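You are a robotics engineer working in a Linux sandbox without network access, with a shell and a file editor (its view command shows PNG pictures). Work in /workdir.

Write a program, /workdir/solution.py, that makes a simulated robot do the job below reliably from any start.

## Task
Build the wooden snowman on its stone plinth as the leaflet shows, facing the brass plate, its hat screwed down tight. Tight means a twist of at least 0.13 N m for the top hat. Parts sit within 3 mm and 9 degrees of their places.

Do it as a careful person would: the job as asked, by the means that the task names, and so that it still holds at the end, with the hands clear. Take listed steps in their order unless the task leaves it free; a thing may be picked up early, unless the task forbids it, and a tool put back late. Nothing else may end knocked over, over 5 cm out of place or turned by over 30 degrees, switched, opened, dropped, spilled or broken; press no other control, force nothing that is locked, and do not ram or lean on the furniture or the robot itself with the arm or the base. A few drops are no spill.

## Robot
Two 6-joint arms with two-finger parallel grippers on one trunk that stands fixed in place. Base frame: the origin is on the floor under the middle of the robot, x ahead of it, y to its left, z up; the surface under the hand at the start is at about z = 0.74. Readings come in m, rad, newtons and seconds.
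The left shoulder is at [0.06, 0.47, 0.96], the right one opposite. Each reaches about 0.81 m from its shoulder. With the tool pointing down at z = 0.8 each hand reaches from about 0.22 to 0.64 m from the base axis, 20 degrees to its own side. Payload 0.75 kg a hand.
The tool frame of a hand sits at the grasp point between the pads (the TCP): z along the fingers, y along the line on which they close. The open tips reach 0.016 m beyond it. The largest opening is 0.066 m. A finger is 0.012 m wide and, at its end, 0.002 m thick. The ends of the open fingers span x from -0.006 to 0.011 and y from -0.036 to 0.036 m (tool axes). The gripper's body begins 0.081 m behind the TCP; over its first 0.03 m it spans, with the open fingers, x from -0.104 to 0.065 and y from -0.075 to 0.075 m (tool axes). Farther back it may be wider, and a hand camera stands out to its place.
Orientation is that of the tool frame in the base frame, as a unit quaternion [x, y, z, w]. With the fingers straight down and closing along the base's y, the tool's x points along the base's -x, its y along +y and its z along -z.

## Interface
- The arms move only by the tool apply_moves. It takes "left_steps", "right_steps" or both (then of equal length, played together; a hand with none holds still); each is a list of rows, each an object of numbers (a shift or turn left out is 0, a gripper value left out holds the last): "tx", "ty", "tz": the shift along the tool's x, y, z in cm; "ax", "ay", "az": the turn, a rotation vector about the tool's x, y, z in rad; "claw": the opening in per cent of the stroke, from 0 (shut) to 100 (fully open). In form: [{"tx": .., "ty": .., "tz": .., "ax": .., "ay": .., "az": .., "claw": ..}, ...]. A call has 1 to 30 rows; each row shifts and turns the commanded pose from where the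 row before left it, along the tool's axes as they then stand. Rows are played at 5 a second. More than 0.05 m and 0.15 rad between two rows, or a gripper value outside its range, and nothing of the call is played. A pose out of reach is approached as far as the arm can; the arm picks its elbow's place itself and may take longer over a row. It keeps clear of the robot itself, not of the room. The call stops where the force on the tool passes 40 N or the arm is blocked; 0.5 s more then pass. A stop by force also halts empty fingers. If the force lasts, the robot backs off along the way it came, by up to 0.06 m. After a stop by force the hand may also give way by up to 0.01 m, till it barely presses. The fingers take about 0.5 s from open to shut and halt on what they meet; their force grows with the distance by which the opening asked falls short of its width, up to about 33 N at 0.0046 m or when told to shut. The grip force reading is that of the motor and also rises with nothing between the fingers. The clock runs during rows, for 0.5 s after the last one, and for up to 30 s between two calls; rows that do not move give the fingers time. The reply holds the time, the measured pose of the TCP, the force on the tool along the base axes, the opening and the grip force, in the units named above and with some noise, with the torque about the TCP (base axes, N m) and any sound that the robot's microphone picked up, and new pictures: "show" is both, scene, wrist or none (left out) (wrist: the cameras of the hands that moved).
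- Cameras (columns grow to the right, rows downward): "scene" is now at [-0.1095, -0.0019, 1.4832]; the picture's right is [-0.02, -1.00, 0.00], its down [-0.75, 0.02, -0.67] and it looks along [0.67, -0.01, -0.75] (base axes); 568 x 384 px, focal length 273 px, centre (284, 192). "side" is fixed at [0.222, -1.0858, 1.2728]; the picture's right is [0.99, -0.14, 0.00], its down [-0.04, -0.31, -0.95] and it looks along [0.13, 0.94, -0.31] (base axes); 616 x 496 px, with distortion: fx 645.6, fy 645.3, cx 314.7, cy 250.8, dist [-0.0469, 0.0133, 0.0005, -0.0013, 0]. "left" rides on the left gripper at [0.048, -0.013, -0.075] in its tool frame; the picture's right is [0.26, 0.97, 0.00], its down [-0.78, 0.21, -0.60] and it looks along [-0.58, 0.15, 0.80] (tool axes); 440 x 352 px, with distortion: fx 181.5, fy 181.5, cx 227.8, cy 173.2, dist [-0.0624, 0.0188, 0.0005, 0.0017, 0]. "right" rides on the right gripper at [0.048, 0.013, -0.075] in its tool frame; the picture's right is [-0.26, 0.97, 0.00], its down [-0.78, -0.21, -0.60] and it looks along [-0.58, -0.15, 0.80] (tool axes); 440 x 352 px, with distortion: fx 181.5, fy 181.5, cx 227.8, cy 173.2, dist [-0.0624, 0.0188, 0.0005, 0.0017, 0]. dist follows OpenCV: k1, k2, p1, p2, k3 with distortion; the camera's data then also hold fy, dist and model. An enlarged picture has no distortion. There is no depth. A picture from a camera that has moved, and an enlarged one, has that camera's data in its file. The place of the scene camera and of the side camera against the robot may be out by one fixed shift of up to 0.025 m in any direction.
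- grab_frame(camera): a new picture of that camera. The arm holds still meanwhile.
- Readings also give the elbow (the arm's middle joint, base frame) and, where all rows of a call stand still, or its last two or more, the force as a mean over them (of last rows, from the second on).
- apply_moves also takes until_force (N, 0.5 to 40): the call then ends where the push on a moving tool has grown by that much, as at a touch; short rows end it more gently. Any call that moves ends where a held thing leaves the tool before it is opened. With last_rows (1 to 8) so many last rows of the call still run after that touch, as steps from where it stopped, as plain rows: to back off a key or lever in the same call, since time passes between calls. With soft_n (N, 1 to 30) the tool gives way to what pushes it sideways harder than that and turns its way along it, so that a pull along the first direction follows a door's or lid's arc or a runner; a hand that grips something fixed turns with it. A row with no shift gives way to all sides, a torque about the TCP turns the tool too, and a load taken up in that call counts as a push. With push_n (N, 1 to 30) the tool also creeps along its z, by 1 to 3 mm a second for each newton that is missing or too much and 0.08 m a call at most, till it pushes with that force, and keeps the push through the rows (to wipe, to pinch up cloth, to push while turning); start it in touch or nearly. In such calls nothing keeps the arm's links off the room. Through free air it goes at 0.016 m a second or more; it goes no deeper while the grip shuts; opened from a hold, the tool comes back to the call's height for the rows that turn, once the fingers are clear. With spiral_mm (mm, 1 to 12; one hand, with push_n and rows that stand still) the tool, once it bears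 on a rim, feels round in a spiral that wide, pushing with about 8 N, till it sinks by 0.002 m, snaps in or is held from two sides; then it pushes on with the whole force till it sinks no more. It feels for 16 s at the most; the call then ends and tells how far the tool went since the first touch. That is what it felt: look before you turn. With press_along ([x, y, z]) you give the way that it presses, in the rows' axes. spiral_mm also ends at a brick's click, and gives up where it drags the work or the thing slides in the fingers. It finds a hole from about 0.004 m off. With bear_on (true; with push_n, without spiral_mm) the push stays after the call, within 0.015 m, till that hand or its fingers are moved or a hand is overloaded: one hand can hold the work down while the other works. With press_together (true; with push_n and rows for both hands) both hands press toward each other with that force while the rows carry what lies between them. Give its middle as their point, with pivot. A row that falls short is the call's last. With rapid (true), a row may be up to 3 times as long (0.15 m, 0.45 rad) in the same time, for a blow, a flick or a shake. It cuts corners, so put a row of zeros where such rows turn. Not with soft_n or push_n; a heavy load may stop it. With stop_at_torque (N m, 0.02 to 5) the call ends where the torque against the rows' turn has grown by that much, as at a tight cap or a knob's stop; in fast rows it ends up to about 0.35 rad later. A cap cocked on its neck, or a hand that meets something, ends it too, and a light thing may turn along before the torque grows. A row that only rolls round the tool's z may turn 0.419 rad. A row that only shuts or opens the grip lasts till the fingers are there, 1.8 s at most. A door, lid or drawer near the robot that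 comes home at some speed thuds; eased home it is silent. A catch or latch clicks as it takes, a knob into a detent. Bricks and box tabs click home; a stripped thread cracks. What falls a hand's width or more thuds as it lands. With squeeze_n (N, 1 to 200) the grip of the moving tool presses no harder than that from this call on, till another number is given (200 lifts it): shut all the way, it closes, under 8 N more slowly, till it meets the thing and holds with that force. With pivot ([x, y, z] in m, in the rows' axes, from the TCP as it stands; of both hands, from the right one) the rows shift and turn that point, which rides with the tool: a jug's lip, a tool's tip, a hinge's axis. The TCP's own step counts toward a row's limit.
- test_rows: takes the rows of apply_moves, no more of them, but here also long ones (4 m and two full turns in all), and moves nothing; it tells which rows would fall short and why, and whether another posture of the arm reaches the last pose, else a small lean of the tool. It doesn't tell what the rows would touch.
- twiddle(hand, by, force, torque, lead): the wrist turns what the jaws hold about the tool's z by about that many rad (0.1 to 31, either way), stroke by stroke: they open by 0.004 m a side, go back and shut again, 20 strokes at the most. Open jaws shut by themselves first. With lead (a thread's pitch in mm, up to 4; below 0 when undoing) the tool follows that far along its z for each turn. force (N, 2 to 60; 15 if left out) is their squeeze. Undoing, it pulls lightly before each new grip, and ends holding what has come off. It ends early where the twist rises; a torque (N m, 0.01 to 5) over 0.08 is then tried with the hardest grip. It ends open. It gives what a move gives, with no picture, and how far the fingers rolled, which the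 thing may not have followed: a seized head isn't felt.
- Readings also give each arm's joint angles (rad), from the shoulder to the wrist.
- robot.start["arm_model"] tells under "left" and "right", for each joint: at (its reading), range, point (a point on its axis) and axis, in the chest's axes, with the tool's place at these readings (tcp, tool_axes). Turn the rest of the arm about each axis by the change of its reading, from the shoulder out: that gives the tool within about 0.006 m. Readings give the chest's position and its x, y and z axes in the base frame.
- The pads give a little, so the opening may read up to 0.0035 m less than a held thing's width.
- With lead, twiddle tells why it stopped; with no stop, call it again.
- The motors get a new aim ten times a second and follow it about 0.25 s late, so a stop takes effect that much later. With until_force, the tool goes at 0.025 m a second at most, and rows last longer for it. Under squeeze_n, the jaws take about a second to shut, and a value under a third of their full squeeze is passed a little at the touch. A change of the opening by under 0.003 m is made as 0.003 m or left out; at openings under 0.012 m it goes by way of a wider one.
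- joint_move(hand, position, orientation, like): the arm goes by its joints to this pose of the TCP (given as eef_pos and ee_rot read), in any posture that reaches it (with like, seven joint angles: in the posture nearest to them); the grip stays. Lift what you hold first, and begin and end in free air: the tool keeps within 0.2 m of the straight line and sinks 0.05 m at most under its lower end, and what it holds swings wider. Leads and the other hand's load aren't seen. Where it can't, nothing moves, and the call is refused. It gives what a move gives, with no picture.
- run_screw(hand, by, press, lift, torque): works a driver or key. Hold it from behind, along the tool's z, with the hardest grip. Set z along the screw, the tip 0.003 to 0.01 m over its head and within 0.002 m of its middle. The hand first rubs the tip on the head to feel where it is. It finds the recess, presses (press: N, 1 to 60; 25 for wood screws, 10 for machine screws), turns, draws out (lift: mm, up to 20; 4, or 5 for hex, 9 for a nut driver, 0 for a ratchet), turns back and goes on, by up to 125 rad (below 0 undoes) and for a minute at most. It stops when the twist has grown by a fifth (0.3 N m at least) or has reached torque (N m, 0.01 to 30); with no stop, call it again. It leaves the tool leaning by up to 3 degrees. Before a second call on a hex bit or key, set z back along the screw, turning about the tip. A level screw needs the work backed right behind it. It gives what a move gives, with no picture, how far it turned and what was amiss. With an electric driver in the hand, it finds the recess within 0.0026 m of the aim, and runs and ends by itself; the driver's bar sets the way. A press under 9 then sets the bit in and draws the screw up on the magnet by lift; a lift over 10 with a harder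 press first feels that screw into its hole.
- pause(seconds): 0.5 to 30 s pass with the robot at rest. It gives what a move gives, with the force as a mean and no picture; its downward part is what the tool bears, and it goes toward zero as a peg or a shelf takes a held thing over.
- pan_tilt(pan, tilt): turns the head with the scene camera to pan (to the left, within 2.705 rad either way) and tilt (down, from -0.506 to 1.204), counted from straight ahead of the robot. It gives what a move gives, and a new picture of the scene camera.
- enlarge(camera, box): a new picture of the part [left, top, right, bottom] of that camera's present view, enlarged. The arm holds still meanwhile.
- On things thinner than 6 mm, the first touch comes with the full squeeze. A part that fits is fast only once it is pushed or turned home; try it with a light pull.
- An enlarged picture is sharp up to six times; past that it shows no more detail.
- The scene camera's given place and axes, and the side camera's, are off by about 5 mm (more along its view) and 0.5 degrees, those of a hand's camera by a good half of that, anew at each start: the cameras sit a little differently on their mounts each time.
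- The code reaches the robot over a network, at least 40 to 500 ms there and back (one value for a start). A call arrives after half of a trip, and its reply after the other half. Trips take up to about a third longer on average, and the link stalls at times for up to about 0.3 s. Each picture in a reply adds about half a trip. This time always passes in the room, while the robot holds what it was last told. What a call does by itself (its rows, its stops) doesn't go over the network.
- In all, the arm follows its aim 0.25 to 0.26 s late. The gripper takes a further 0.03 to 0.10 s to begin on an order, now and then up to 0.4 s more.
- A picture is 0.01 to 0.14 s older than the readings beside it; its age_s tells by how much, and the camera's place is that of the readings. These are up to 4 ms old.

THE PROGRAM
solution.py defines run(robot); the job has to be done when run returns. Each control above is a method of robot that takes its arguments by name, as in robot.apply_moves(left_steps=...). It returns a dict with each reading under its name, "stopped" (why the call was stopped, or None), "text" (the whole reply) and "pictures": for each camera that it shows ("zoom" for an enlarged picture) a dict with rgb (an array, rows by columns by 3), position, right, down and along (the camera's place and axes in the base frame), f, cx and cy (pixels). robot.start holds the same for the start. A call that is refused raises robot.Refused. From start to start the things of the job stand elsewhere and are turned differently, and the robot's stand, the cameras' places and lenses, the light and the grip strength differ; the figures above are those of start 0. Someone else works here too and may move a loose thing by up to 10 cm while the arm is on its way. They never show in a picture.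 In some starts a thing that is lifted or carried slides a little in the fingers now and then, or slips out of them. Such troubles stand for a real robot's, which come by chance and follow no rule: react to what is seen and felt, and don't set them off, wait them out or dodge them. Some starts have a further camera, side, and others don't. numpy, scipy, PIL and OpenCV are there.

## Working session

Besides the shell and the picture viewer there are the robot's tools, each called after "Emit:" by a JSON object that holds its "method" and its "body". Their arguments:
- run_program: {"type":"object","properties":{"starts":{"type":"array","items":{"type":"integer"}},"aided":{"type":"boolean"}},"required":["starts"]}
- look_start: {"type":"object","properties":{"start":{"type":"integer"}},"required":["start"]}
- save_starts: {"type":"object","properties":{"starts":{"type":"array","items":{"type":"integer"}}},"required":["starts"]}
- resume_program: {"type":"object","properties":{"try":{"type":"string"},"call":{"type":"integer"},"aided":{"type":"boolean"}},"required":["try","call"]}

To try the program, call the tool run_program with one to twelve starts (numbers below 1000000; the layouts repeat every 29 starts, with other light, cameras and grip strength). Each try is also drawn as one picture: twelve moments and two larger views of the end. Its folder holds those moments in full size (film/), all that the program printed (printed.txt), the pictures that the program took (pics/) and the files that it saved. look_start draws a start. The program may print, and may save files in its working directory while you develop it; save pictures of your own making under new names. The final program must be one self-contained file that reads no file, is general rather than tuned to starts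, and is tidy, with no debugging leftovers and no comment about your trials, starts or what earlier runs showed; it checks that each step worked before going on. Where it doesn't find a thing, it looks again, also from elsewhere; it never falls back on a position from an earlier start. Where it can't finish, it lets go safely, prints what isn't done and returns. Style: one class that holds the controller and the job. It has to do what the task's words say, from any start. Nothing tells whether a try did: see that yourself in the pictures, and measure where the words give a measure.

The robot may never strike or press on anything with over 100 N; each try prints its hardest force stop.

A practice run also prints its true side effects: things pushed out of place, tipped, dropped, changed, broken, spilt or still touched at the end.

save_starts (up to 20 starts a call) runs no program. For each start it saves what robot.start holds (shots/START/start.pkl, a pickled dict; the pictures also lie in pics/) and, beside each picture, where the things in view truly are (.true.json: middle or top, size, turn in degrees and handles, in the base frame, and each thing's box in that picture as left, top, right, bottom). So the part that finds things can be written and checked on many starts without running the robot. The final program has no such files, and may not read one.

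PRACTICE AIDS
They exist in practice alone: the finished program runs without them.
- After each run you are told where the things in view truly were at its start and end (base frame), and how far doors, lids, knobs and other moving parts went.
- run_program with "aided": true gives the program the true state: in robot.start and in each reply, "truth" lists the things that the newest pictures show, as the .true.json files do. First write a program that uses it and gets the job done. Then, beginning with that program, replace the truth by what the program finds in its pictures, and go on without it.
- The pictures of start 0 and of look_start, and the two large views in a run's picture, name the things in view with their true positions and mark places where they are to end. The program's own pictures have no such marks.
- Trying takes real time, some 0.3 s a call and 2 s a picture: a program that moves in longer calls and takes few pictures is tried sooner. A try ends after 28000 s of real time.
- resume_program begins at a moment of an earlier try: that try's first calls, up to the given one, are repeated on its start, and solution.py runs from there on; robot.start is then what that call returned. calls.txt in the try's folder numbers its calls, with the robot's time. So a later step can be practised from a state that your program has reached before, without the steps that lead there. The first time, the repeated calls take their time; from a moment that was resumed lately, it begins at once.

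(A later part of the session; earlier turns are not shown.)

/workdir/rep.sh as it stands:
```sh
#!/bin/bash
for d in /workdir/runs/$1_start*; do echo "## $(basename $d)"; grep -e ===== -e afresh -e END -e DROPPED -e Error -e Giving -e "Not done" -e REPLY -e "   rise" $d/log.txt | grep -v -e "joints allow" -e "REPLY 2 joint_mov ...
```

Emit:
{"method": "run_program", "body": {"starts": [35,39,45,46,48,58,61,66]}}

```text
start 35: the program ran to its end; ended at 1410 s after 697 calls; force stops 0; side effects: none; picture: runs/048_start35/film.png
truly, at the start (base frame, m): stone plinth middle [0.358, 0.1, 0.834], turned -93.0 degrees; large snowball middle [0.574, 0.369, 0.766], turned -8.0 degrees; buttoned snowball middle [0.317, 0.273, 0.762], turned -177.0 degrees; snowman head middle [0.505, 0.128, 0.758], turned -53.0 degrees; scarf ring middle [0.444, 0.368, 0.744], turned 175.0 degrees; earmuff band middle [0.432, -0.093, 0.783], turned -92.0 degrees; carrot nose middle [0.303, -0.053, 0.788], turned -92.0 degrees; mitten arm middle [0.383, -0.056, 0.784], turned -92.0 degrees; mitten arm middle [0.38, -0.126, 0.784], turned -92.0 degrees; toy broom middle [0.485, -0.061, 0.806], turned -92.0 degrees; tall fir tree middle [0.485, -0.13, 0.798], turned -92.0 degrees; top hat middle [0.475, 0.295, 0.756], turned 135.0 degrees; trimmings block middle [0.406, -0.092, 0.771], turned -92.0 degrees; leaflet middle [0.706, 0.09, 0.873], turned -102.0 degrees; big white pom-pom middle [0.53, -0.457, 0.778], turned -90.0 degrees
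truly, at the end (base frame, m): stone plinth middle [0.358, 0.1, 0.834], turned -93.0 degrees; large snowball middle [0.372, 0.099, 0.798], turned 88.0 degrees; buttoned snowball middle [0.372, 0.099, 0.845], turned -93.0 degrees; snowman head middle [0.372, 0.099, 0.894], turned -94.0 degrees; scarf ring middle [0.372, 0.099, 0.871], turned -3.0 degrees; earmuff band middle [0.372, 0.099, 0.9], turned -94.0 degrees; carrot nose middle [0.341, 0.101, 0.899], turned 143.0 degrees; mitten arm middle [0.373, 0.137, 0.866], turned -95.0 degrees; mitten arm middle [0.369, 0.061, 0.866], turned -97.0 degrees; toy broom middle [0.327, 0.17, 0.814], turned -123.0 degrees; tall fir tree middle [0.321, 0.034, 0.806], turned -48.0 degrees; top hat middle [0.372, 0.099, 0.932], turned -155.0 degrees; big white pom-pom middle [0.53, -0.457, 0.778], turned -90.0 degrees; big green pom-pom middle [0.53, -0.523, 0.778], turned -90.0 degrees; big red pom-pom middle [0.595, -0.457, 0.778], turned -90.0 degrees; big white pom-pom middle [0.595, -0.523, 0.778], turned -90.0 degrees

start 39: the program ran to its end; ended at 1187 s after 705 calls; force stops 0; side effects: none; picture: runs/048_start39/film.png
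truly, at the start (base frame, m): stone plinth middle [0.298, 0.054, 0.834], turned -105.0 degrees; large snowball middle [0.277, 0.224, 0.766], turned -86.0 degrees; buttoned snowball middle [0.261, 0.333, 0.762], turned 74.0 degrees; snowman head middle [0.476, 0.304, 0.758], turned -137.0 degrees; scarf ring middle [0.457, 0.21, 0.744], turned 2.0 degrees; earmuff band middle [0.384, -0.161, 0.783], turned -90.0 degrees; carrot nose middle [0.254, -0.126, 0.788], turned -90.0 degrees; mitten arm middle [0.333, -0.126, 0.784], turned -90.0 degrees; mitten arm middle [0.333, -0.196, 0.784], turned -90.0 degrees; toy broom middle [0.436, -0.127, 0.806], turned -90.0 degrees; tall fir tree middle [0.438, -0.196, 0.798], turned -90.0 degrees; top hat middle [0.366, 0.227, 0.756], turned 108.0 degrees; trimmings block middle [0.358, -0.161, 0.771], turned -90.0 degrees; leaflet middle [0.642, 0.124, 0.873], turned -96.0 degrees; big white pom-pom middle [0.48, -0.507, 0.778], turned -90.0 degrees; big red pom-pom middle [0.545, -0.507, 0.778], turned -90.0 degrees
truly, at the end (base frame, m): stone plinth middle [0.298, 0.054, 0.834], turned -105.0 degrees; large snowball middle [0.311, 0.051, 0.798], turned -105.0 degrees; buttoned snowball middle [0.311, 0.05, 0.845], turned -105.0 degrees; snowman head middle [0.311, 0.05, 0.894], turned -105.0 degrees; scarf ring middle [0.311, 0.05, 0.871], turned 75.0 degrees; earmuff band middle [0.311, 0.05, 0.9], turned -105.0 degrees; carrot nose middle [0.281, 0.058, 0.899], turned -108.0 degrees; mitten arm middle [0.322, 0.087, 0.866], turned -112.0 degrees; mitten arm middle [0.3, 0.013, 0.866], turned -103.0 degrees; toy broom middle [0.282, 0.128, 0.814], turned -100.0 degrees; tall fir tree middle [0.248, -0.003, 0.806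], turned -44.0 degrees; top hat middle [0.311, 0.051, 0.932], turned -146.0 degrees; big white pom-pom middle [0.48, -0.507, 0.778], turned -90.0 degrees; big green pom-pom middle [0.48, -0.573, 0.778], turned -90.0 degrees; big red pom-pom middle [0.545, -0.507, 0.778], turned -90.0 degrees; big white pom-pom middle [0.545, -0.573, 0.778], turned -90.0 degrees

start 45: the program ran to its end; ended at 1616 s after 997 calls; force stops 0; side effects: none; picture: runs/048_start45/film.png
truly, at the start (base frame, m): stone plinth middle [0.415, 0.049, 0.834], turned -7.0 degrees; large snowball middle [0.535, 0.27, 0.766], turned -134.0 degrees; buttoned snowball middle [0.257, 0.202, 0.762], turned -10.0 degrees; snowman head middle [0.429, 0.222, 0.758], turned -130.0 degrees; scarf ring middle [0.531, 0.169, 0.744], turned 178.0 degrees; earmuff band middle [0.39, -0.175, 0.783], turned -103.0 degrees; carrot nose middle [0.27, -0.112, 0.788], turned -103.0 degrees; mitten arm middle [0.347, -0.129, 0.784], turned -103.0 degrees; mitten arm middle [0.332, -0.198, 0.784], turned -103.0 degrees; toy broom middle [0.448, -0.153, 0.806], turned -103.0 degrees; tall fir tree middle [0.435, -0.221, 0.798], turned -103.0 degrees; top hat middle [0.336, 0.207, 0.756], turned -5.0 degrees; trimmings block middle [0.364, -0.169, 0.771], turned -103.0 degrees; leaflet middle [0.712, 0.064, 0.873], turned -95.0 degrees
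truly, at the end (base frame, m): stone plinth middle [0.415, 0.051, 0.834], turned -6.0 degrees; large snowball middle [0.417, 0.064, 0.798], turned 174.0 degrees; buttoned snowball middle [0.416, 0.065, 0.845], turned -5.0 degrees; snowman head middle [0.416, 0.065, 0.894], turned -5.0 degrees; scarf ring middle [0.416, 0.065, 0.871], turned 175.0 degrees; earmuff band middle [0.417, 0.065, 0.9], turned -7.0 degrees; carrot nose middle [0.413, 0.034, 0.899], turned 12.0 degrees; mitten arm middle [0.378, 0.069, 0.866], turned -9.0 degrees; mitten arm middle [0.455, 0.061, 0.866], turned 3.0 degrees; toy broom middle [0.345, 0.025, 0.814], turned -53.0 degrees; tall fir tree middle [0.479, 0.01, 0.806], turned 9.0 degrees; top hat middle [0.416, 0.065, 0.932], turned 104.0 degrees; big white pom-pom middle [0.53, -0.557, 0.778], turned -90.0 degrees; big green pom-pom middle [0.53, -0.623, 0.778], turned -90.0 degrees; big red pom-pom middle [0.595, -0.557, 0.778], turned -90.0 degrees

start 46: the program ran to its end; ended at 1466 s after 911 calls; force stops 0; side effects: none; picture: runs/048_start46/film.png
truly, at the start (base frame, m): stone plinth middle [0.456, 0.063, 0.834], turned 11.0 degrees; large snowball middle [0.397, 0.211, 0.766], turned -62.0 degrees; buttoned snowball middle [0.565, 0.266, 0.762], turned 41.0 degrees; snowman head middle [0.474, 0.211, 0.758], turned 4.0 degrees; scarf ring middle [0.485, 0.308, 0.744], turned 146.0 degrees; earmuff band middle [0.429, -0.161, 0.783], turned -103.0 degrees; carrot nose middle [0.31, -0.097, 0.788], turned -103.0 degrees; mitten arm middle [0.387, -0.115, 0.784], turned -103.0 degrees; mitten arm middle [0.371, -0.183, 0.784], turned -103.0 degrees; toy broom middle [0.487, -0.14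, 0.806], turned -103.0 degrees; tall fir tree middle [0.473, -0.208, 0.798], turned -103.0 degrees; top hat middle [0.385, 0.304, 0.756], turned 117.0 degrees; trimmings block middle [0.403, -0.155, 0.771], turned -103.0 degrees; leaflet middle [0.728, -0.028, 0.873], turned -88.0 degrees
truly, at the end (base frame, m): stone plinth middle [0.456, 0.063, 0.834], turned 11.0 degrees; large snowball middle [0.454, 0.077, 0.798], turned -169.0 degrees; buttoned snowball middle [0.453, 0.077, 0.845], turned 11.0 degrees; snowman head middle [0.453, 0.077, 0.894], turned 11.0 degrees; scarf ring middle [0.453, 0.077, 0.871], turned -169.0 degrees; earmuff band middle [0.453, 0.077, 0.9], turned -170.0 degrees; carrot nose middle [0.459, 0.046, 0.899], turned 24.0 degrees; mitten arm middle [0.415, 0.07, 0.866], turned 21.0 degrees; mitten arm middle [0.491, 0.086, 0.866], turned 6.0 degrees; toy broom middle [0.396, 0.017, 0.814], turned -95.0 degrees; tall fir tree middle [0.529, 0.043, 0.806], turned -4.0 degrees; top hat middle [0.453, 0.077, 0.932], turned -169.0 degrees; big white pom-pom middle [0.58, -0.507, 0.778], turned -90.0 degrees; big green pom-pom middle [0.58, -0.573, 0.778], turned -90.0 degrees

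start 48: the program ran to its end; ended at 1436 s after 721 calls; force stops 0; side effects: none; picture: runs/048_start48/film.png
truly, at the start (base frame, m): stone plinth middle [0.388, 0.102, 0.834], turned -86.0 degrees; large snowball middle [0.356, 0.268, 0.766], turned -108.0 degrees; buttoned snowball middle [0.342, 0.376, 0.762], turned 121.0 degrees; snowman head middle [0.537, 0.199, 0.758], turned 165.0 degrees; scarf ring middle [0.435, 0.39, 0.744], turned -107.0 degrees; earmuff band middle [0.377, -0.141, 0.783], turned -99.0 degrees; carrot nose middle [0.254, -0.087, 0.788], turned -99.0 degrees; mitten arm middle [0.332, -0.099, 0.784], turned -99.0 degrees; mitten arm middle [0.321, -0.168, 0.784], turned -99.0 degrees; toy broom middle [0.433, -0.116, 0.806], turned -99.0 degrees; tall fir tree middle [0.425, -0.184, 0.798], turned -99.0 degrees; top hat middle [0.484, 0.284, 0.756], turned -39.0 degrees; trimmings block middle [0.351, -0.137, 0.771], turned -99.0 degrees; leaflet middle [0.685, 0.162, 0.873], turned -88.0 degrees
truly, at the end (base frame, m): stone plinth middle [0.388, 0.102, 0.834], turned -86.0 degrees; large snowball middle [0.402, 0.102, 0.798], turned -86.0 degrees; buttoned snowball middle [0.402, 0.103, 0.845], turned -86.0 degrees; snowman head middle [0.402, 0.102, 0.894], turned -87.0 degrees; scarf ring middle [0.402, 0.103, 0.871], turned 93.0 degrees; earmuff band middle [0.402, 0.103, 0.9], turned -87.0 degrees; carrot nose middle [0.371, 0.101, 0.899], turned 150.0 degrees; mitten arm middle [0.399, 0.141, 0.866], turned -88.0 degrees; mitten arm middle [0.405, 0.064, 0.866], turned -81.0 degrees; toy broom middle [0.35, 0.168, 0.814], turned -159.0 degrees; tall fir tree middle [0.358, 0.032,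 0.806], turned -26.0 degrees; top hat middle [0.402, 0.103, 0.932], turned 27.0 degrees; big white pom-pom middle [0.53, -0.457, 0.778], turned -90.0 degrees; big green pom-pom middle [0.53, -0.523, 0.778], turned -90.0 degrees; big red pom-pom middle [0.595, -0.457, 0.778], turned -90.0 degrees; big white pom-pom middle [0.595, -0.523, 0.778], turned -90.0 degrees

start 58: the program ran to its end; ended at 1697 s after 1047 calls; force stops 0; side effects: none; picture: runs/048_start58/film.png
truly, at the start (base frame, m): stone plinth middle [0.437, 0.054, 0.834], turned 61.0 degrees; large snowball middle [0.28, 0.221, 0.766], turned -107.0 degrees; buttoned snowball middle [0.358, 0.317, 0.762], turned 147.0 degrees; snowman head middle [0.444, 0.25, 0.758], turned -66.0 degrees; scarf ring middle [0.493, 0.322, 0.744], turned 54.0 degrees; earmuff band middle [0.446, -0.178, 0.783], turned -96.0 degrees; carrot nose middle [0.321, -0.129, 0.788], turned -96.0 degrees; mitten arm middle [0.4, -0.137, 0.784], turned -96.0 degrees; mitten arm middle [0.392, -0.207, 0.784], turned -96.0 degrees; toy broom middle [0.502, -0.149, 0.806], turned -96.0 degrees; tall fir tree middle [0.496, -0.218, 0.798], turned -96.0 degrees; top hat middle [0.523, 0.221, 0.756], turned -116.0 degrees; trimmings block middle [0.421, -0.175, 0.771], turned -96.0 degrees; leaflet middle [0.699, -0.068, 0.873], turned -78.0 degrees
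truly, at the end (base frame, m): stone plinth middle [0.437, 0.054, 0.834], turned 61.0 degrees; large snowball middle [0.425, 0.06, 0.798], turned -28.0 degrees; buttoned snowball middle [0.425, 0.061, 0.845], turned 62.0 degrees; snowman head middle [0.425, 0.061, 0.894], turned 61.0 degrees; scarf ring middle [0.425, 0.061, 0.871], turned 151.0 degrees; earmuff band middle [0.425, 0.061, 0.9], turned -119.0 degrees; carrot nose middle [0.452, 0.046, 0.899], turned 74.0 degrees; mitten arm middle [0.406, 0.027, 0.866], turned 61.0 degrees; mitten arm middle [0.444, 0.094, 0.866], turned 65.0 degrees; toy broom middle [0.432, -0.022, 0.814], turned -87.0 degrees; tall fir tree middle [0.499, 0.097, 0.806], turned -144.0 degrees; top hat middle [0.425, 0.061, 0.932], turned -117.0 degrees; big white pom-pom middle [0.53, -0.507, 0.778], turned -90.0 degrees; big green pom-pom middle [0.53, -0.573, 0.778], turned -90.0 degrees; big red pom-pom middle [0.595, -0.507, 0.778], turned -90.0 degrees; big white pom-pom middle [0.595, -0.573, 0.778], turned -90.0 degrees

start 61: the program ran to its end; ended at 1503 s after 842 calls; force stops 0; side effects: none; picture: runs/048_start61/film.png
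truly, at the start (base frame, m): stone plinth middle [0.304, 0.054, 0.834], turned -107.0 degrees; large snowball middle [0.369, 0.303, 0.766], turned 71.0 degrees; buttoned snowball middle [0.474, 0.246, 0.762], turned -30.0 degrees; snowman head middle [0.468, 0.166, 0.758], turned 30.0 degrees; scarf ring middle [0.332, 0.214, 0.744], turned -99.0 degrees; earmuff band middle [0.383, -0.178, 0.783], turned -106.0 degrees; carrot nose middle [0.267, -0.109, 0.788], turned -106.0 degrees; mitten arm middle [0.343, -0.13, 0.784], turned -106.0 degrees; mitten arm middle [0.324, -0.198, 0.784], turned -106.0 degrees; toy broom middle [0.442, -0.159, 0.806], turned -106.0 degrees; tall fir tree middle [0.425, -0.226, 0.798], turned -106.0 degrees; top hat middle [0.241, 0.249, 0.756], turned 83.0 degrees; trimmings block middle [0.358, -0.171, 0.771], turned -106.0 degrees; leaflet middle [0.625, -0.026, 0.873], turned -94.0 degrees
truly, at the end (base frame, m): stone plinth middle [0.304, 0.054, 0.834], turned -107.0 degrees; large snowball middle [0.318, 0.049, 0.798], turned 72.0 degrees; buttoned snowball middle [0.317, 0.049, 0.845], turned -109.0 degrees; snowman head middle [0.318, 0.049, 0.894], turned -108.0 degrees; scarf ring middle [0.318, 0.049, 0.871], turned 70.0 degrees; earmuff band middle [0.318, 0.049, 0.9], turned -108.0 degrees; carrot nose middle [0.288, 0.059, 0.899], turned -111.0 degrees; mitten arm middle [0.329, 0.086, 0.866], turned -111.0 degrees; mitten arm middle [0.306, 0.012, 0.866], turned -103.0 degrees; toy broom middle [0.294, 0.128, 0.814], turned -155.0 degrees; tall fir tree middle [0.251, -0.001, 0.806], turned -32.0 degrees; top hat middle [0.318, 0.049, 0.932], turned 132.0 degrees; big white pom-pom middle [0.48, -0.507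, 0.778], turned -90.0 degrees; big green pom-pom middle [0.48, -0.573, 0.778], turned -90.0 degrees; big red pom-pom middle [0.545, -0.507, 0.778], turned -90.0 degrees; big white pom-pom middle [0.545, -0.573, 0.778], turned -90.0 degrees

start 66: the program ran to its end; ended at 380 s after 149 calls; force stops 0; side effects: none; picture: runs/048_start66/film.png
truly, at the start (base frame, m): stone plinth middle [0.38, 0.004, 0.834], turned -95.0 degrees; large snowball middle [0.53, 0.086, 0.766], turned 96.0 degrees; buttoned snowball middle [0.281, 0.258, 0.762], turned -157.0 degrees; snowman head middle [0.432, 0.275, 0.758], turned -5.0 degrees; scarf ring middle [0.363, 0.206, 0.744], turned -68.0 degrees; earmuff band middle [0.437, -0.24, 0.783], turned -106.0 degrees; carrot nose middle [0.321, -0.17, 0.788], turned -106.0 degrees; mitten arm middle [0.397, -0.192, 0.784], turned -106.0 degrees; mitten arm middle [0.378, -0.259, 0.784], turned -106.0 degrees; toy broom middle [0.496, -0.221, 0.806], turned -106.0 degrees; tall fir tree middle [0.479, -0.288, 0.798], turned -106.0 degrees; top hat middle [0.511, 0.186, 0.756], turned 107.0 degrees; trimmings block middle [0.412, -0.233, 0.771], turned -106.0 degrees; leaflet middle [0.697, -0.02, 0.873], turned -86.0 degrees; big white pom-pom middle [0.53, -0.557, 0.778], turned -90.0 degrees
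truly, at the end (base frame, m): stone plinth middle [0.307, 0.073, 0.834], turned -96.0 degrees; large snowball middle [0.53, 0.086, 0.766], turned 96.0 degrees; buttoned snowball middle [0.281, 0.258, 0.762], turned -157.0 degrees; snowman head middle [0.432, 0.275, 0.758], turned -5.0 degrees; scarf ring middle [0.363, 0.206, 0.744], turned -68.0 degrees; earmuff band middle [0.437, -0.24, 0.783], turned -106.0 degrees; carrot nose middle [0.321, -0.17, 0.788], turned -106.0 degrees; mitten arm middle [0.397, -0.192, 0.784], turned -106.0 degrees; mitten arm middle [0.378, -0.259, 0.784], turned -106.0 degrees; toy broom middle [0.496, -0.221, 0.806], turned -106.0 degrees; tall fir tree middle [0.479, -0.288, 0.798], turned -106.0 degrees; top hat middle [0.511, 0.186, 0.756], turned 107.0 degrees; big white pom-pom middle [0.53, -0.557, 0.778], turned -90.0 degrees; big green pom-pom middle [0.53, -0.623, 0.778], turned -90.0 degrees; big red pom-pom middle [0.595, -0.557, 0.778], turned -90.0 degrees
```

```bash
cd /workdir; ./rep.sh 048; tail -40 runs/048_start66/log.txt | cut -c1-220
```

```text
## 048_start35
large@33 buttoned@76 scarf@119 head@155 nose@191 left@240 right@289 earmuffs@359 hat@395 
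      rise 0.3044243297000162
broom@501 
   MEND [-2.08]
tree@569 
   MEND [-0.83]
   END 1194.9233841896057 697 [] True
   pokes missed: 2
## 048_start39
large@29 buttoned@75 
   !! the buttoned ball is not where it was.
scarf@137 head@182 
   MEND []
nose@230 left@275 right@321 earmuffs@391 hat@427 
      rise 0.2932105322578238
broom@537 
   MEND [-1.55]
tree@607 
   END 1124.1705117225647 705 [] True
   pokes missed: 2
## 048_start45
large@29 buttoned@71 scarf@120 head@159 nose@195 left@245 right@341 earmuffs@429 
   !! the plinth is not where it was.
   MEND []
hat@500 
      rise 0.2949749762905106
tree@654 
   MEND [-1.46]
   MEND [-1.46 -0.58]
   MEND [-1.46 -0.58 -0.72]
   MEND [-1.46 -0.58 -0.72 -1.39]
   MEND [-1.46 -0.58 -0.72 -1.39 -1.28]
broom@772 
   MEND [-0.5]
   MEND [-0.5  -0.46]
   MEND [-0.5  -0.46 -0.82]
   END 1461.2389523983002 997 [] True
   pokes missed: 9
## 048_start46
large@33 buttoned@89 scarf@131 head@166 
   MEND []
nose@209 left@254 right@352 earmuffs@472 hat@517 
      rise 0.2316770335075214
tree@723 broom@778 
   MEND [-0.71]
   END 1337.6763653755188 911 [] True
   pokes missed: 2
## 048_start48
large@29 buttoned@73 scarf@119 head@161 nose@203 left@248 right@300 earmuffs@365 hat@399 
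      rise 0.16520476437723827
      rise 0.46204242667377615
broom@519 tree@575 
   END 1257.5105271339417 721 [] True
   pokes missed: 0
## 048_start58
large@29 buttoned@71 scarf@113 head@147 nose@185 left@231 
   MEND [-0.37]
right@347 earmuffs@429 hat@467 
      rise 0.20242053765787074
tree@632 broom@732 
   MEND [0.24]
   MEND [0.24 0.38]
   MEND [ 0.24  0.38 -0.76]
   MEND [ 0.24  0.38 -0.76 -0.58]
   MEND [ 0.24  0.38 -0.76 -0.58 -0.01]
   MEND [ 0.24  0.38 -0.76 -0.58 -0.01  0.23]
   MEND [ 0.24  0.38 -0.76 -0.58 -0.01  0.23 -0.89]
   MEND [ 0.24  0.38 -0.76 -0.58 -0.01  0.23 -0.89 -0.87]
   MEND [ 0.24  0.38 -0.76 -0.58 -0.01  0.23 -0.89 -0.87 -0.22]
   MEND [ 0.24  0.38 -0.76 -0.58 -0.01  0.23 -0.89 -0.87 -0.22 -0.32]
   MEND [ 0.24  0.38 -0.76 -0.58 -0.01  0.23 -0.89 -0.87 -0.22 -0.32 -1.25]
   MEND [ 0.24  0.38 -0.76 -0.58 -0.01  0.23 -0.89 -0.87 -0.22 -0.32 -1.25 -1.12]
   !! the broom does not go in.
   MEND [-0.52]
   MEND [-0.52 -1.1 ]
   MEND [-0.52 -1.1  -0.96]
   END 1548.3794083595276 1047 [] True
   pokes missed: 16
## 048_start61
large@29 buttoned@75 scarf@123 head@161 nose@200 
   MEND []
   MEND []
   MEND []
left@277 right@327 earmuffs@432 hat@473 
      rise 0.22805240755474288
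broom@579 tree@673 
   END 1326.891506433487 842 [] True
   pokes missed: 3
## 048_start66
   !! the plinth is not where it was.
large@42 
   !! no clear way for the left arm.
   !! no clear way for the left arm.
   !! no clear way for the left arm.
   !! no clear way for the left arm.
   !! no clear way for the left arm.
   !! no clear way for the left arm.
   !! no clear way for the left arm.
   !! no clear way for the left arm.
   Giving up: no clear way for the left arm.
   Not done: the large ball is not at its place; the buttoned ball is not at its place; the scarf is not at its place; the head is not at its place; the 
   END 501.6697807312012 149 ['large ball', 'buttoned ball', 'scarf', 'head', 'nose', 'left arm', 'right arm', 'earmuffs', 'hat', 'tree', 'broom'] False
   pokes missed: 0
  [31 c132] largeb:134/1.00 hat:15/1.00 [-0.    0.15 -0.08  0.11 -0.01 -0.26]
inspect large ball [ 0.    0.   -0.01  0.02 -0.06  0.  ] 1.0946071774194501
PLAN large ball 3.622926510381374 left 55.00000000000001 0.058
Starting afresh: no clear way for the left arm.

   joints off [ 5  4  2 -5 -7  7] rows 27 lags [[0, 1, -1, 1, 2, 0], [-1, -1, -1, 2, 0, -2]]
  [32 c142] block:244/0.97 leafle:213/0.95 plinth:380/0.87 largeb:55/0.95 button:73/0.90 scarf:45/0.91 head:62/0.90 hat:63/1.00 [-0.   -0.1   0.01  0.11  0.12  0.43]
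   joints off [ 1  1 -8 -1  2  1] rows 27 lags [[0, 0, 0, 0, 0, 0], [0, 0, 2, 0, -1, 0]]
  [33 c145] block:9/0.00 plinth:93/0.74 largeb:65/1.00 button:36/0.89 scarf:25/1.00 head:42/0.86 hat:35/0.91 [-0.   -0.1   0.01  0.11  0.12  0.43]
  [34 c146] largeb:131/1.00 hat:18/1.00 [ 0.07  0.08  0.09 -0.18 -0.37 -0.44]
inspect large ball [ 0.    0.    0.09  0.   -0.04  0.  ] 1.1634939129062634
PLAN large ball 3.625707662269014 left 55.00000000000001 0.058
Starting afresh: no clear way for the left arm.

Giving up: no clear way for the left arm.
   joints off [-6 -2 -3  0  5 -5] rows 27 lags [[0, 0, 1, 0, -2, 0], [2, 1, 2, 0, -1, 2]]
MISFIT large ball [   0.      0.     12.05   37.15 -206.13  -32.  ]
MISFIT buttoned ball [   0.      0.    -59.64 -180.96  -59.16  -84.  ]
MISFIT scarf [   0.      0.     26.94   27.13  138.99 -127.  ]
MISFIT head [   0.      0.     91.47 -215.08   88.4  -136.  ]
MISFIT nose [ 10.01  -9.33  -0.   243.5  -96.34 -75.62]
MISFIT left arm [  5.45 -59.78  -8.6  242.02  92.69 220.86]
MISFIT right arm [  -4.65   59.78   -9.05   45.77  104.51 -277.46]
MISFIT earmuffs [   0.17    0.03   -9.13  296.3   148.72 -116.2 ]
MISFIT hat [  0.     0.    -0.   220.01  28.14   0.  ]
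MISFIT tree [  0.31   0.39   0.   199.52 306.3   -8.04]
MISFIT broom [  1.76   0.8    0.   261.21 335.02  -8.21]
Not done: the large ball is not at its place; the buttoned ball is not at its place; the scarf is not at its place; the head is not at its place; the nose is not at its place; the left arm is not at its place; the right 
MISFIT large ball [   0.      0.     12.05   37.15 -206.13  -32.  ]
MISFIT buttoned ball [   0.      0.    -59.64 -180.96  -59.16  -84.  ]
MISFIT scarf [   0.      0.     26.94   27.13  138.99 -127.  ]
MISFIT head [   0.      0.     91.47 -215.08   88.4  -136.  ]
MISFIT nose [ 10.01  -9.33  -0.   243.5  -96.34 -75.62]
MISFIT left arm [  5.45 -59.78  -8.6  242.02  92.69 220.86]
MISFIT right arm [  -4.65   59.78   -9.05   45.77  104.51 -277.46]
MISFIT earmuffs [   0.17    0.03   -9.13  296.3   148.72 -116.2 ]
MISFIT hat [  0.     0.    -0.   220.01  28.14   0.  ]
MISFIT tree [  0.31   0.39   0.   199.52 306.3   -8.04]
MISFIT broom [  1.76   0.8    0.   261.21 335.02  -8.21]
END 501.6697807312012 149 ['large ball', 'buttoned ball', 'scarf', 'head', 'nose', 'left arm', 'right arm', 'earmuffs', 'hat', 'tree', 'broom'] False
```

View /workdir/runs/048_start66/film.png

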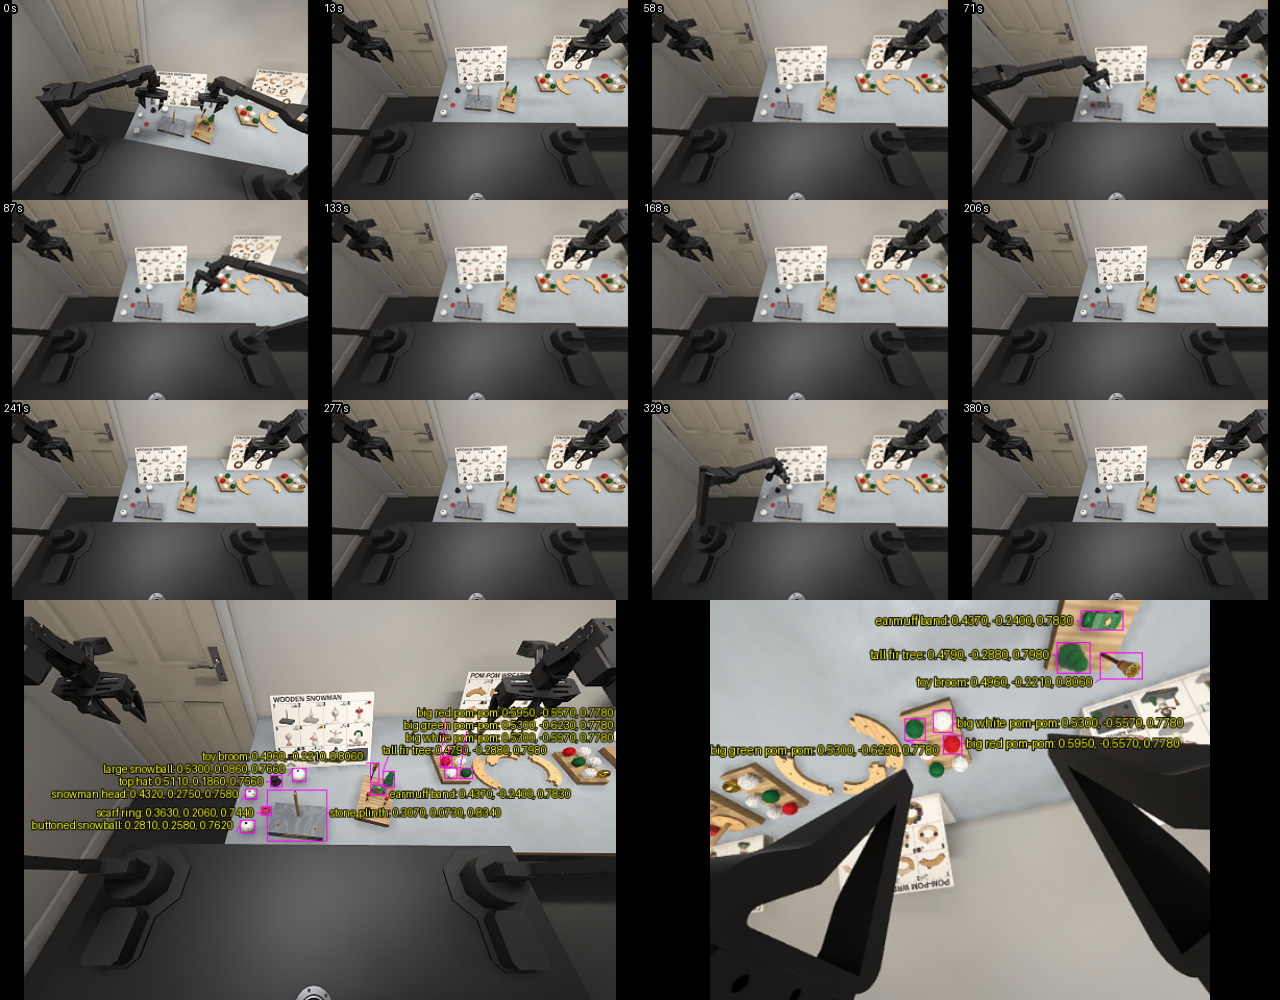

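```bash
cd /workdir; cat src/g_builder.py src/f_plan.py src/e_arm.py
```

```text
# ---------------------------------------------------------------- the controller and the job

PARKED = np.array([0, -.3, 1.6, 0, 1.55, 0])
ROW_KEYS = ('ax', 'ay', 'az', 'tx', 'ty', 'tz')
FIRM, CLUTCH, LIGHT = 200, 17, 5
REGRIP, TIGHT, HEAVE = 5.0, .19, .2
ON_TABLE, IN_FINGERS = doubt(5 * Z, (6, 6, 0)), doubt((.7, 7, .7), (3.5, .2, 3.5))
GRIPPED = doubt(1, (.5, .2, .5))
IN_HOLE, SEATED = doubt((2, 2, 6), (.4, .4, 5)), doubt((1.5, 1.5, 6), .5)
ON_THREAD = doubt((.5, .5, 0), (.2, .2, 2))
POKES = np.array([(0, 0), (0, 0), (1.1, 0), (-1.1, 0), (.5, .8), (-.5, -.8), (2.2, 0), (-2.2, 0),
                  (.5, -.8), (-.5, .8), (3.3, 0), (-3.3, 0)]) * MM


class Trouble(Exception):
    """A step did not work."""


class Builder:
    def __init__(self, robot):
        self.robot = robot
        self.things, self.head, self.bare = {}, None, np.zeros((0, 3))
        self.tight, self.shaken, self.screwed, self.rounds = False, False, 0.0, 0
        self.arms = [self.new_arm(name, side) for name, side in SIDES.items()]
        self.note(robot.start)
        for name in ('block', 'leaflet', 'plinth', *PARTS):
            self.add(name)

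    def new_arm(self, name, side):
        """An arm's state. `error` is what its readings lack: six joint angles and a shift of its base."""
        start = self.robot.start
        joints = read_joints(start, name)
        hand = body(tool_at(side, joints))
        lens = picture(start['pictures'][name])
        camera = body(inverse(hand.frame) @ lens.told, parent=hand)
        return Record(name=name, side=side, hand=hand, camera=camera, lens=lens, fingers=body(np.eye(4), parent=hand, margin=1.5 * MM),
                      command=joints, lags=np.zeros((3, 6)), error=np.zeros(9), held=None, place=None, joints=joints, reach=.595,
                      spread=np.diag(np.array([.012, .015, .015, .045, .045, .045, .014, .014, .01]) ** 2))

    # ------------------------------------------------------------ readings and motion

    def note(self, reply):
        for arm in self.arms:
            joints = read_joints(reply, arm.name)
            way = np.linalg.norm(joints - arm.joints)
            arm.spread = arm.spread + way * np.diag(np.r_[[.004] * 6, [.001] * 3] ** 2)
            arm.joints, arm.width = joints, reply[arm.name + '_grip_width']
            arm.torque = np.dot(reply[arm.name + '_wrist_torque'], tool_at(arm.side, joints)[:3, 2])
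            arm.hand.frame = self.true_tool(arm, joints)
        return reply

    def true_tool(self, arm, joints):
        return shift(arm.error[6:]) @ tool_at(arm.side, joints + arm.error[:6])

    def solve(self, arm, tools):
        joints = joints_for(arm.side, shift(-arm.error[6:]) @ tools) - arm.error[:6]
        if not within(joints).all():
            raise Trouble(f'a pose is out of the {arm.name} arm\'s reach')
        return joints

    def play(self, arm, path):
        """Takes the joints along a path, aiming past it by as much as each joint sags and sticks.
        Gives the way that each joint last turned."""
        here, ways, aims = arm.joints, [np.zeros(6, int)], []
        for joints in path:
            turning = np.abs(joints - here) > .0007
            ways.append(np.where(turning, np.sign(joints - here), ways[-1]).astype(int))
            here = np.where(turning, joints, here)
            sag, play = sticking(arm.side, here)
            aims.append(here + sag + ways[-1] * play + arm.lags[ways[-1], range(6)])
        first_ways = np.array(ways)[np.abs(ways).argmax(0), range(6)]
        sag, play = sticking(arm.side, arm.joints)
        commands = [arm.command]
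        for aim in [arm.joints + sag + first_ways * np.maximum(play - .004, 0), *aims]:
            step = twist(tool_at(arm.side, commands[-1]), tool_at(arm.side, aim))
            parts = 1 + int(max(np.linalg.norm(step[:3]) / .14, np.linalg.norm(step[3:]) / .046))
            commands += list(np.linspace(commands[-1], aim, parts + 1)[1:])
        commands.append(commands[-1])
        for first in range(0, len(commands) - 1, 30):
            batch = commands[first:first + 31]
            steps = [twist(tool_at(arm.side, start), tool_at(arm.side, end)) for start, end in zip(batch, batch[1:])]
            rows = [dict(zip(ROW_KEYS, (step * (1, 1, 1, 100, 100, 100)).tolist())) for step in steps]
            reply, arm.command = self.note(self.robot.apply_moves(**{arm.name + '_steps': rows})), batch[-1]
            if reply['stopped']:
                arm.command = arm.joints + sticking(arm.side, arm.joints)[0] / 2
                if wrist_span(arm.side, arm.hand.frame) > .572:
                    arm.reach -= 7 * MM
                raise Trouble(f'the {arm.name} arm was stopped: {reply["stopped"]}')
        return ways[-1]

    def follow(self, arm, path):
        """Plays a path through free air and learns from its end how far the joints lag each way."""
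        ways = self.play(arm, path)
        if np.abs(arm.joints - path[-1]).max() > .08:
            raise Trouble(f'the {arm.name} arm fell short')
        arm.lags[ways, range(6)] += np.abs(ways) * np.clip((path[-1] - arm.joints) * .3, -.003, .003)

    def line(self, arm, tool, pace=12 * MM):
        """The joints' path along a straight line to a tool pose, easing off at its end."""
        start = arm.hand.frame
        step = twist(start, tool)
        count = int(np.ceil(max(np.linalg.norm(step[3:]) / pace, np.linalg.norm(step[:3]) / .06, 1e-3) * 1.5))
        shares = np.sin(np.linspace(0, np.pi / 2, count + 1)[1:])
        return self.solve(arm, np.array([moved(start, step * share) for share in shares]))

    def glide(self, arm, tool, pace=12 * MM):
        self.follow(arm, self.line(arm, tool, pace))

    def known(self):
        return [thing for thing in self.things.values() if not any(item.lost for item in lineage(thing))]

    def solids(self, but=None):
        return TRUNK + [s for thing in self.known() if thing is not but for s in solids_at(thing.shape, world(thing))]

    def room(self, arm, joints, solids):
        """How much room the hand, the forearm and a held part have at some joint angles."""
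        frames = shift(arm.error[6:]) @ chain(arm.side, joints + arm.error[:6])[0]
        finger = FINGER_SKIN[::2] + Y * arm.width / 2
        points = [finger, finger * (1, -1, 1), PALM_SKIN]
        if arm.held:
            points.append(carry(arm.held.frame, arm.held.skin))
        points = carry(frames[-1], np.vstack(points))
        forearm = np.linspace(frames[2, :3, 3], frames[3, :3, 3], 8)[2:]
        return min(gaps(points, solids, .04).min(), points[:, 2].min() - TABLE, gaps(forearm, solids, .09).min() - .05)

    def roomy(self, arm, tool, need):
        """Whether the hand can take a pose and has so much room there."""
        joints = joints_for(arm.side, shift(-arm.error[6:]) @ tool) - arm.error[:6]
        return strain(arm, tool) < np.inf and self.room(arm, joints, self.solids(but=arm.held)) > need

    def spaced(self, arm, corners):
        """A path through joint angles, in steps that fit into rows."""
        path = []
        for start, end in zip(corners, corners[1:]):
            tools = [tool_at(arm.side, joints) for joints in np.linspace(start, end, 7)]
            steps = np.array([twist(*pair) for pair in zip(tools, tools[1:])])
            count = 6 * max(np.linalg.norm(steps[:, 3:], axis=1).max() / .03, np.linalg.norm(steps[:, :3], axis=1).max() / .11)
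            path += list(np.linspace(start, end, 2 + int(max(count, np.abs(end - start).max() / .12)))[1:])
        return path

    def travel(self, arm, goal):
        """Goes to the joint angles by a way that keeps clear of all things.
        To end farther off than the joints can stick means that the commanded pose isn't the one reckoned."""
        start, solids = arm.joints, self.solids(but=arm.held)
        ends = [(tool_at(arm.side, joints)[:3, 3], self.room(arm, joints, solids)) for joints in (start, goal)]

        def clear(joints):
            place = tool_at(arm.side, joints)[:3, 3]
            need = min(.03, *(.7 * room - MM + .15 * np.linalg.norm(place - end) for end, room in ends))
            return self.room(arm, joints, solids) >= need

        def raised(joints, height):
            higher = joints_for(arm.side, shift(Z * height) @ tool_at(arm.side, joints))
            straight = np.abs(higher - joints).max() < 1 and higher[2] > min(joints[2], .8) and within(higher)
            return higher if straight else joints - (0, height / .45, 0, 0, 0, 0)

        heights = sorted(itertools.product((0, .04, .08, .14, .22), repeat=2), key=sum)
        detours = [[raised(start, first), raised(goal, second)] for first, second in heights]
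        chance = np.random.default_rng(0)
        for count in range(150):
            drawn_in = [np.where((0, 1, 1, 0, 0, 0), PARKED, joints) for joints in (start, goal)] * (count % 2)
            corners = [raised(start, chance.uniform(0, .15)), *drawn_in, raised(goal, chance.uniform(0, .15))]
            detours.append(np.clip(corners + chance.normal(0, count / 1000, (len(corners), 6)), *(LIMITS.T + [[.1], [-.1]])))
        for detour in detours:
            path = self.spaced(arm, [start, *detour, goal])
            halves = [(first + second) / 2 for first, second in zip([start] + path, path)]
            if all(map(clear, path)) and all(map(clear, halves)):
                self.follow(arm, path[:-1] + [path[-1] + (path[-2] - path[-1]) * share for share in (.4, .1, 0)])
                if np.abs(arm.joints - goal).max() > .018:
                    arm.command = arm.command + arm.joints - goal
                return
        raise Trouble(f'no clear way for the {arm.name} arm')

    def park(self, arm):
        """Takes an arm out of the way, and there ties its commanded pose to a known one again."""
        if np.abs(arm.joints - PARKED).max() > .1:
            self.travel(arm, PARKED)
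            tool = tool_at(arm.side, PARKED)
            self.note(self.robot.joint_move(hand=arm.name, position=tool[:3, 3].tolist(),
                                            orientation=Rotation.from_matrix(tool[:3, :3]).as_quat().tolist(),
                                            like=np.insert(PARKED, 2, 0).tolist()))
            arm.command, arm.lags = PARKED, np.zeros((3, 6))

    def claw(self, arm, width, squeeze=FIRM):
        rows = [{'claw': float(np.clip(100 * width / WIDEST, 0, 100))}, {}]
        self.note(self.robot.apply_moves(**{arm.name + '_steps': rows}, squeeze_n=squeeze))



# ---------------------------------------------------------------- choosing grips

HOVER, STANDOFF, WIDEST = 8 * MM, 45 * MM, .066


def wrist_span(side, tools):
    return np.linalg.norm(tools[..., :3, 3] - HAND * tools[..., :3, 2] - shoulder(side), axis=-1)


def strain(arm, tools):
    """How awkward tool poses are for an arm; infinite where it can't take them.
    Near its full reach, the joints' friction reads as a great force and stops it."""
    joints, span = joints_for(arm.side, tools), wrist_span(arm.side, tools)
    excesses = (span - .5) / .07, (span - arm.reach + .027) / .005, (np.abs(joints[..., 4] - 1.25) - .45) / .4
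    return np.where(within(joints, MARGINS) & (span < arm.reach), sum(np.maximum(excess, 0) ** 2 for excess in excesses), np.inf)


def hand_gaps(tool, width, solids):
    """How near the fingers and the rest of a hand come to the solids, and to the table."""
    finger = FINGER_SKIN + Y * width / 2
    fingers, palm = carry(tool, np.vstack([finger, finger * (1, -1, 1)])), carry(tool, PALM_SKIN)
    return (min(gaps(fingers, solids, .02).min(), fingers[:, 2].min() - TABLE + 3 * MM),
            min(gaps(palm, solids, .03).min(), palm[:, 2].min() - TABLE - 8 * MM))


def crowding(tools, width, solids):
    """The cost of a hand's nearness to other things in some poses; infinite where it would touch."""
    worst = 0.0
    for tool in tools:
        fingers, palm = hand_gaps(tool, width, solids)
        if fingers < 1 * MM or palm < 7 * MM:
            return np.inf
        worst = max(worst, (max(8 * MM - fingers, 0) / (5 * MM)) ** 2 + (max(22 * MM - palm, 0) / (10 * MM)) ** 2)
    return worst


def opening(width):
    return min(width + 14 * MM, WIDEST)


def grip_costs(arm, holds, frame, run, solids, drops=(0,)):
    """For each grip and side of a part that lies at a frame and comes free by the shift `run`: the
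    cost of taking or leaving it there, and from how high it would have to be let go."""
    costs, heights = np.full((len(holds), ROUND), np.inf), np.zeros((len(holds), ROUND))
    for row, hold in enumerate(holds):
        seated = frame @ hold.tools
        raised = shift(run) @ seated
        ways = np.array([seated, seated @ shift(-Z * STANDOFF), raised])
        rolls = np.ptp(joints_for(arm.side, ways), axis=0).max(-1)
        reach = np.where(rolls < 1.2, strain(arm, ways).max(0), np.inf)
        for spin in np.flatnonzero(np.isfinite(reach)):
            for drop in drops:
                low = shift(unit(run) * drop) @ seated[spin]
                way = [low, low @ shift(-Z * STANDOFF / 2), low @ shift(-Z * STANDOFF), (low + raised[spin]) / 2]
                cost = reach[spin] + crowding(way, opening(hold.width), solids) + drop / (12 * MM)
                if cost < costs[row, spin]:
                    costs[row, spin], heights[row, spin] = cost, drop
                elif np.isfinite(cost):
                    break
    return costs, heights


def turnings(costs):
    """Grip costs for each turn of the part about its axis: turns x grips x sides."""
    return np.array([np.roll(costs, -turn, axis=1) for turn in range(ROUND)])


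def cheapest(costs):
    return np.unravel_index(np.argmin(costs), np.shape(costs))


# ---------------------------------------------------------------- the arms

SIDES = {'left': 1, 'right': -1}
LIMITS = np.array([(-3.05, 3.05), (-1.81, 1.22), (.04, 3.1), (-3.05, 3.05), (.1, 2.19), (-3.05, 3.05)])
MARGINS = np.array([.1, .04, .1, .15, .15, .15])
UPPER_ARM, FOREARM, HAND = np.array([.05955, 0, .3]), .3, .19974
TRUNK = [solid(cuboid((-300, 185), (-600, 600), (0, 850))), solid(cuboid((-300, 0), (-300, 300), (0, 1600))),
         solid(cuboid((-40, 150), (380, 560), (0, 1000))), solid(cuboid((-40, 150), (-560, -380), (0, 1000)))]


def shoulder(side):
    return np.array([.06, .47 * side, .96])


def within(joints, margin=0.0):
    return ((joints > LIMITS[:, 0] + margin) & (joints < LIMITS[:, 1] - margin)).all(-1)


def chain(side, joints):
    """The frames after each joint, the last one at the tool, and the joints' axes."""
    axes = np.array([-side * Z, Y, Y, -side * X, Y, -side * X])
    links = [shoulder(side), 0 * X, UPPER_ARM, FOREARM * X, 0 * X, 0 * X]
    frames = [np.eye(4)]
    for link, axis, angle in zip(links, axes, joints - np.array([0, 0, np.pi / 2, 0, 0, 0])):
        frames.append(frames[-1] @ pose(axis * angle, link))
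    frames = np.array(frames[1:] + [frames[-1] @ pose(Y * np.pi / 2, HAND * X)])
    return frames, np.einsum('nij,nj->ni', frames[:6, :3, :3], axes)


def tool_at(side, joints):
    return chain(side, joints)[0][-1]


def joint_rates(side, joints, frame):
    """The twist of a frame that rides on the hand for each joint's turn: 6 x joints."""
    frames, axes = chain(side, joints)
    return np.hstack([axes @ frame[:3, :3], np.cross(axes, frame[:3, 3] - frames[:6, :3, 3]) @ frame[:3, :3]]).T


def joints_for(side, tools):
    """The joints for one or many tool poses, elbow up and wrist bent; nan where out of reach."""
    wrist = tools[..., :3, 3] - HAND * tools[..., :3, 2] - shoulder(side)
    out, up, upper = np.hypot(wrist[..., 0], wrist[..., 1]), wrist[..., 2], np.linalg.norm(UPPER_ARM)
    waist, span = np.arctan2(wrist[..., 1], wrist[..., 0]), np.hypot(out, up)
    with np.errstate(invalid='ignore'):
        rise = np.arctan2(up, out) + np.arccos((upper ** 2 + span ** 2 - FOREARM ** 2) / (2 * upper * span))
    lean = np.arctan2(UPPER_ARM[2], UPPER_ARM[0]) - rise
    dip = np.arctan2(upper * np.sin(rise) - up, out - upper * np.cos(rise))
    across = np.stack([-np.sin(waist), np.cos(waist), 0 * waist], -1)
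    ahead = np.stack([np.cos(waist) * np.cos(dip), np.sin(waist) * np.cos(dip), -np.sin(dip)], -1)
    seen = np.stack([ahead, across, np.cross(ahead, across)], -2) @ tools[..., :3, :3]
    return np.stack([-side * waist, lean, dip + np.pi / 2 - lean,
                     -side * np.arctan2(seen[..., 1, 2], -seen[..., 2, 2]),
                     np.arccos(np.clip(seen[..., 0, 2], -1, 1)),
                     -side * np.arctan2(seen[..., 0, 1], -seen[..., 0, 0])], -1)


def sticking(side, joints):
    """How far each joint's aim must lead it to bear the arm's weight, and by how much more to move it."""
    frames, axes = chain(side, joints)
    places = np.array([frames[2, :3, 3], frames[3, :3, 3], carry(frames[6], -22 * MM * X)])
    moments = np.cross(axes, places[:, None] - frames[:6, :3, 3])[..., 2] * (np.arange(6) <= [[1], [2], [5]])
    sag = (16.2, 31, 13.8) @ moments * (0, 1, .46, 2.5, 2.5, 2.5) * 1e-3
    return sag, np.array([2.8, 7.2, 4.9, 2.3, 4, 2.1]) * 1e-3 + (0, .5, .3, 0, 0, 0) * np.abs(sag)


def read_joints(reply, name):
    """An arm's joint angles from a reply, made finer by the reading of its tool's pose."""
    side, joints = SIDES[name], np.delete(reply[name + '_joint angles'], 2)
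    tool, weights = tool_at(side, joints), np.repeat([.7, 4], 3)
    read = pose(Rotation.from_quat(reply[name + '_ee_rot']).as_matrix(), reply[name + '_eef_pos'])
    rates = joint_rates(side, joints, tool) * weights[:, None]
    return joints + np.linalg.solve(rates.T @ rates + np.eye(6), rates.T @ (twist(tool, read) * weights))
```

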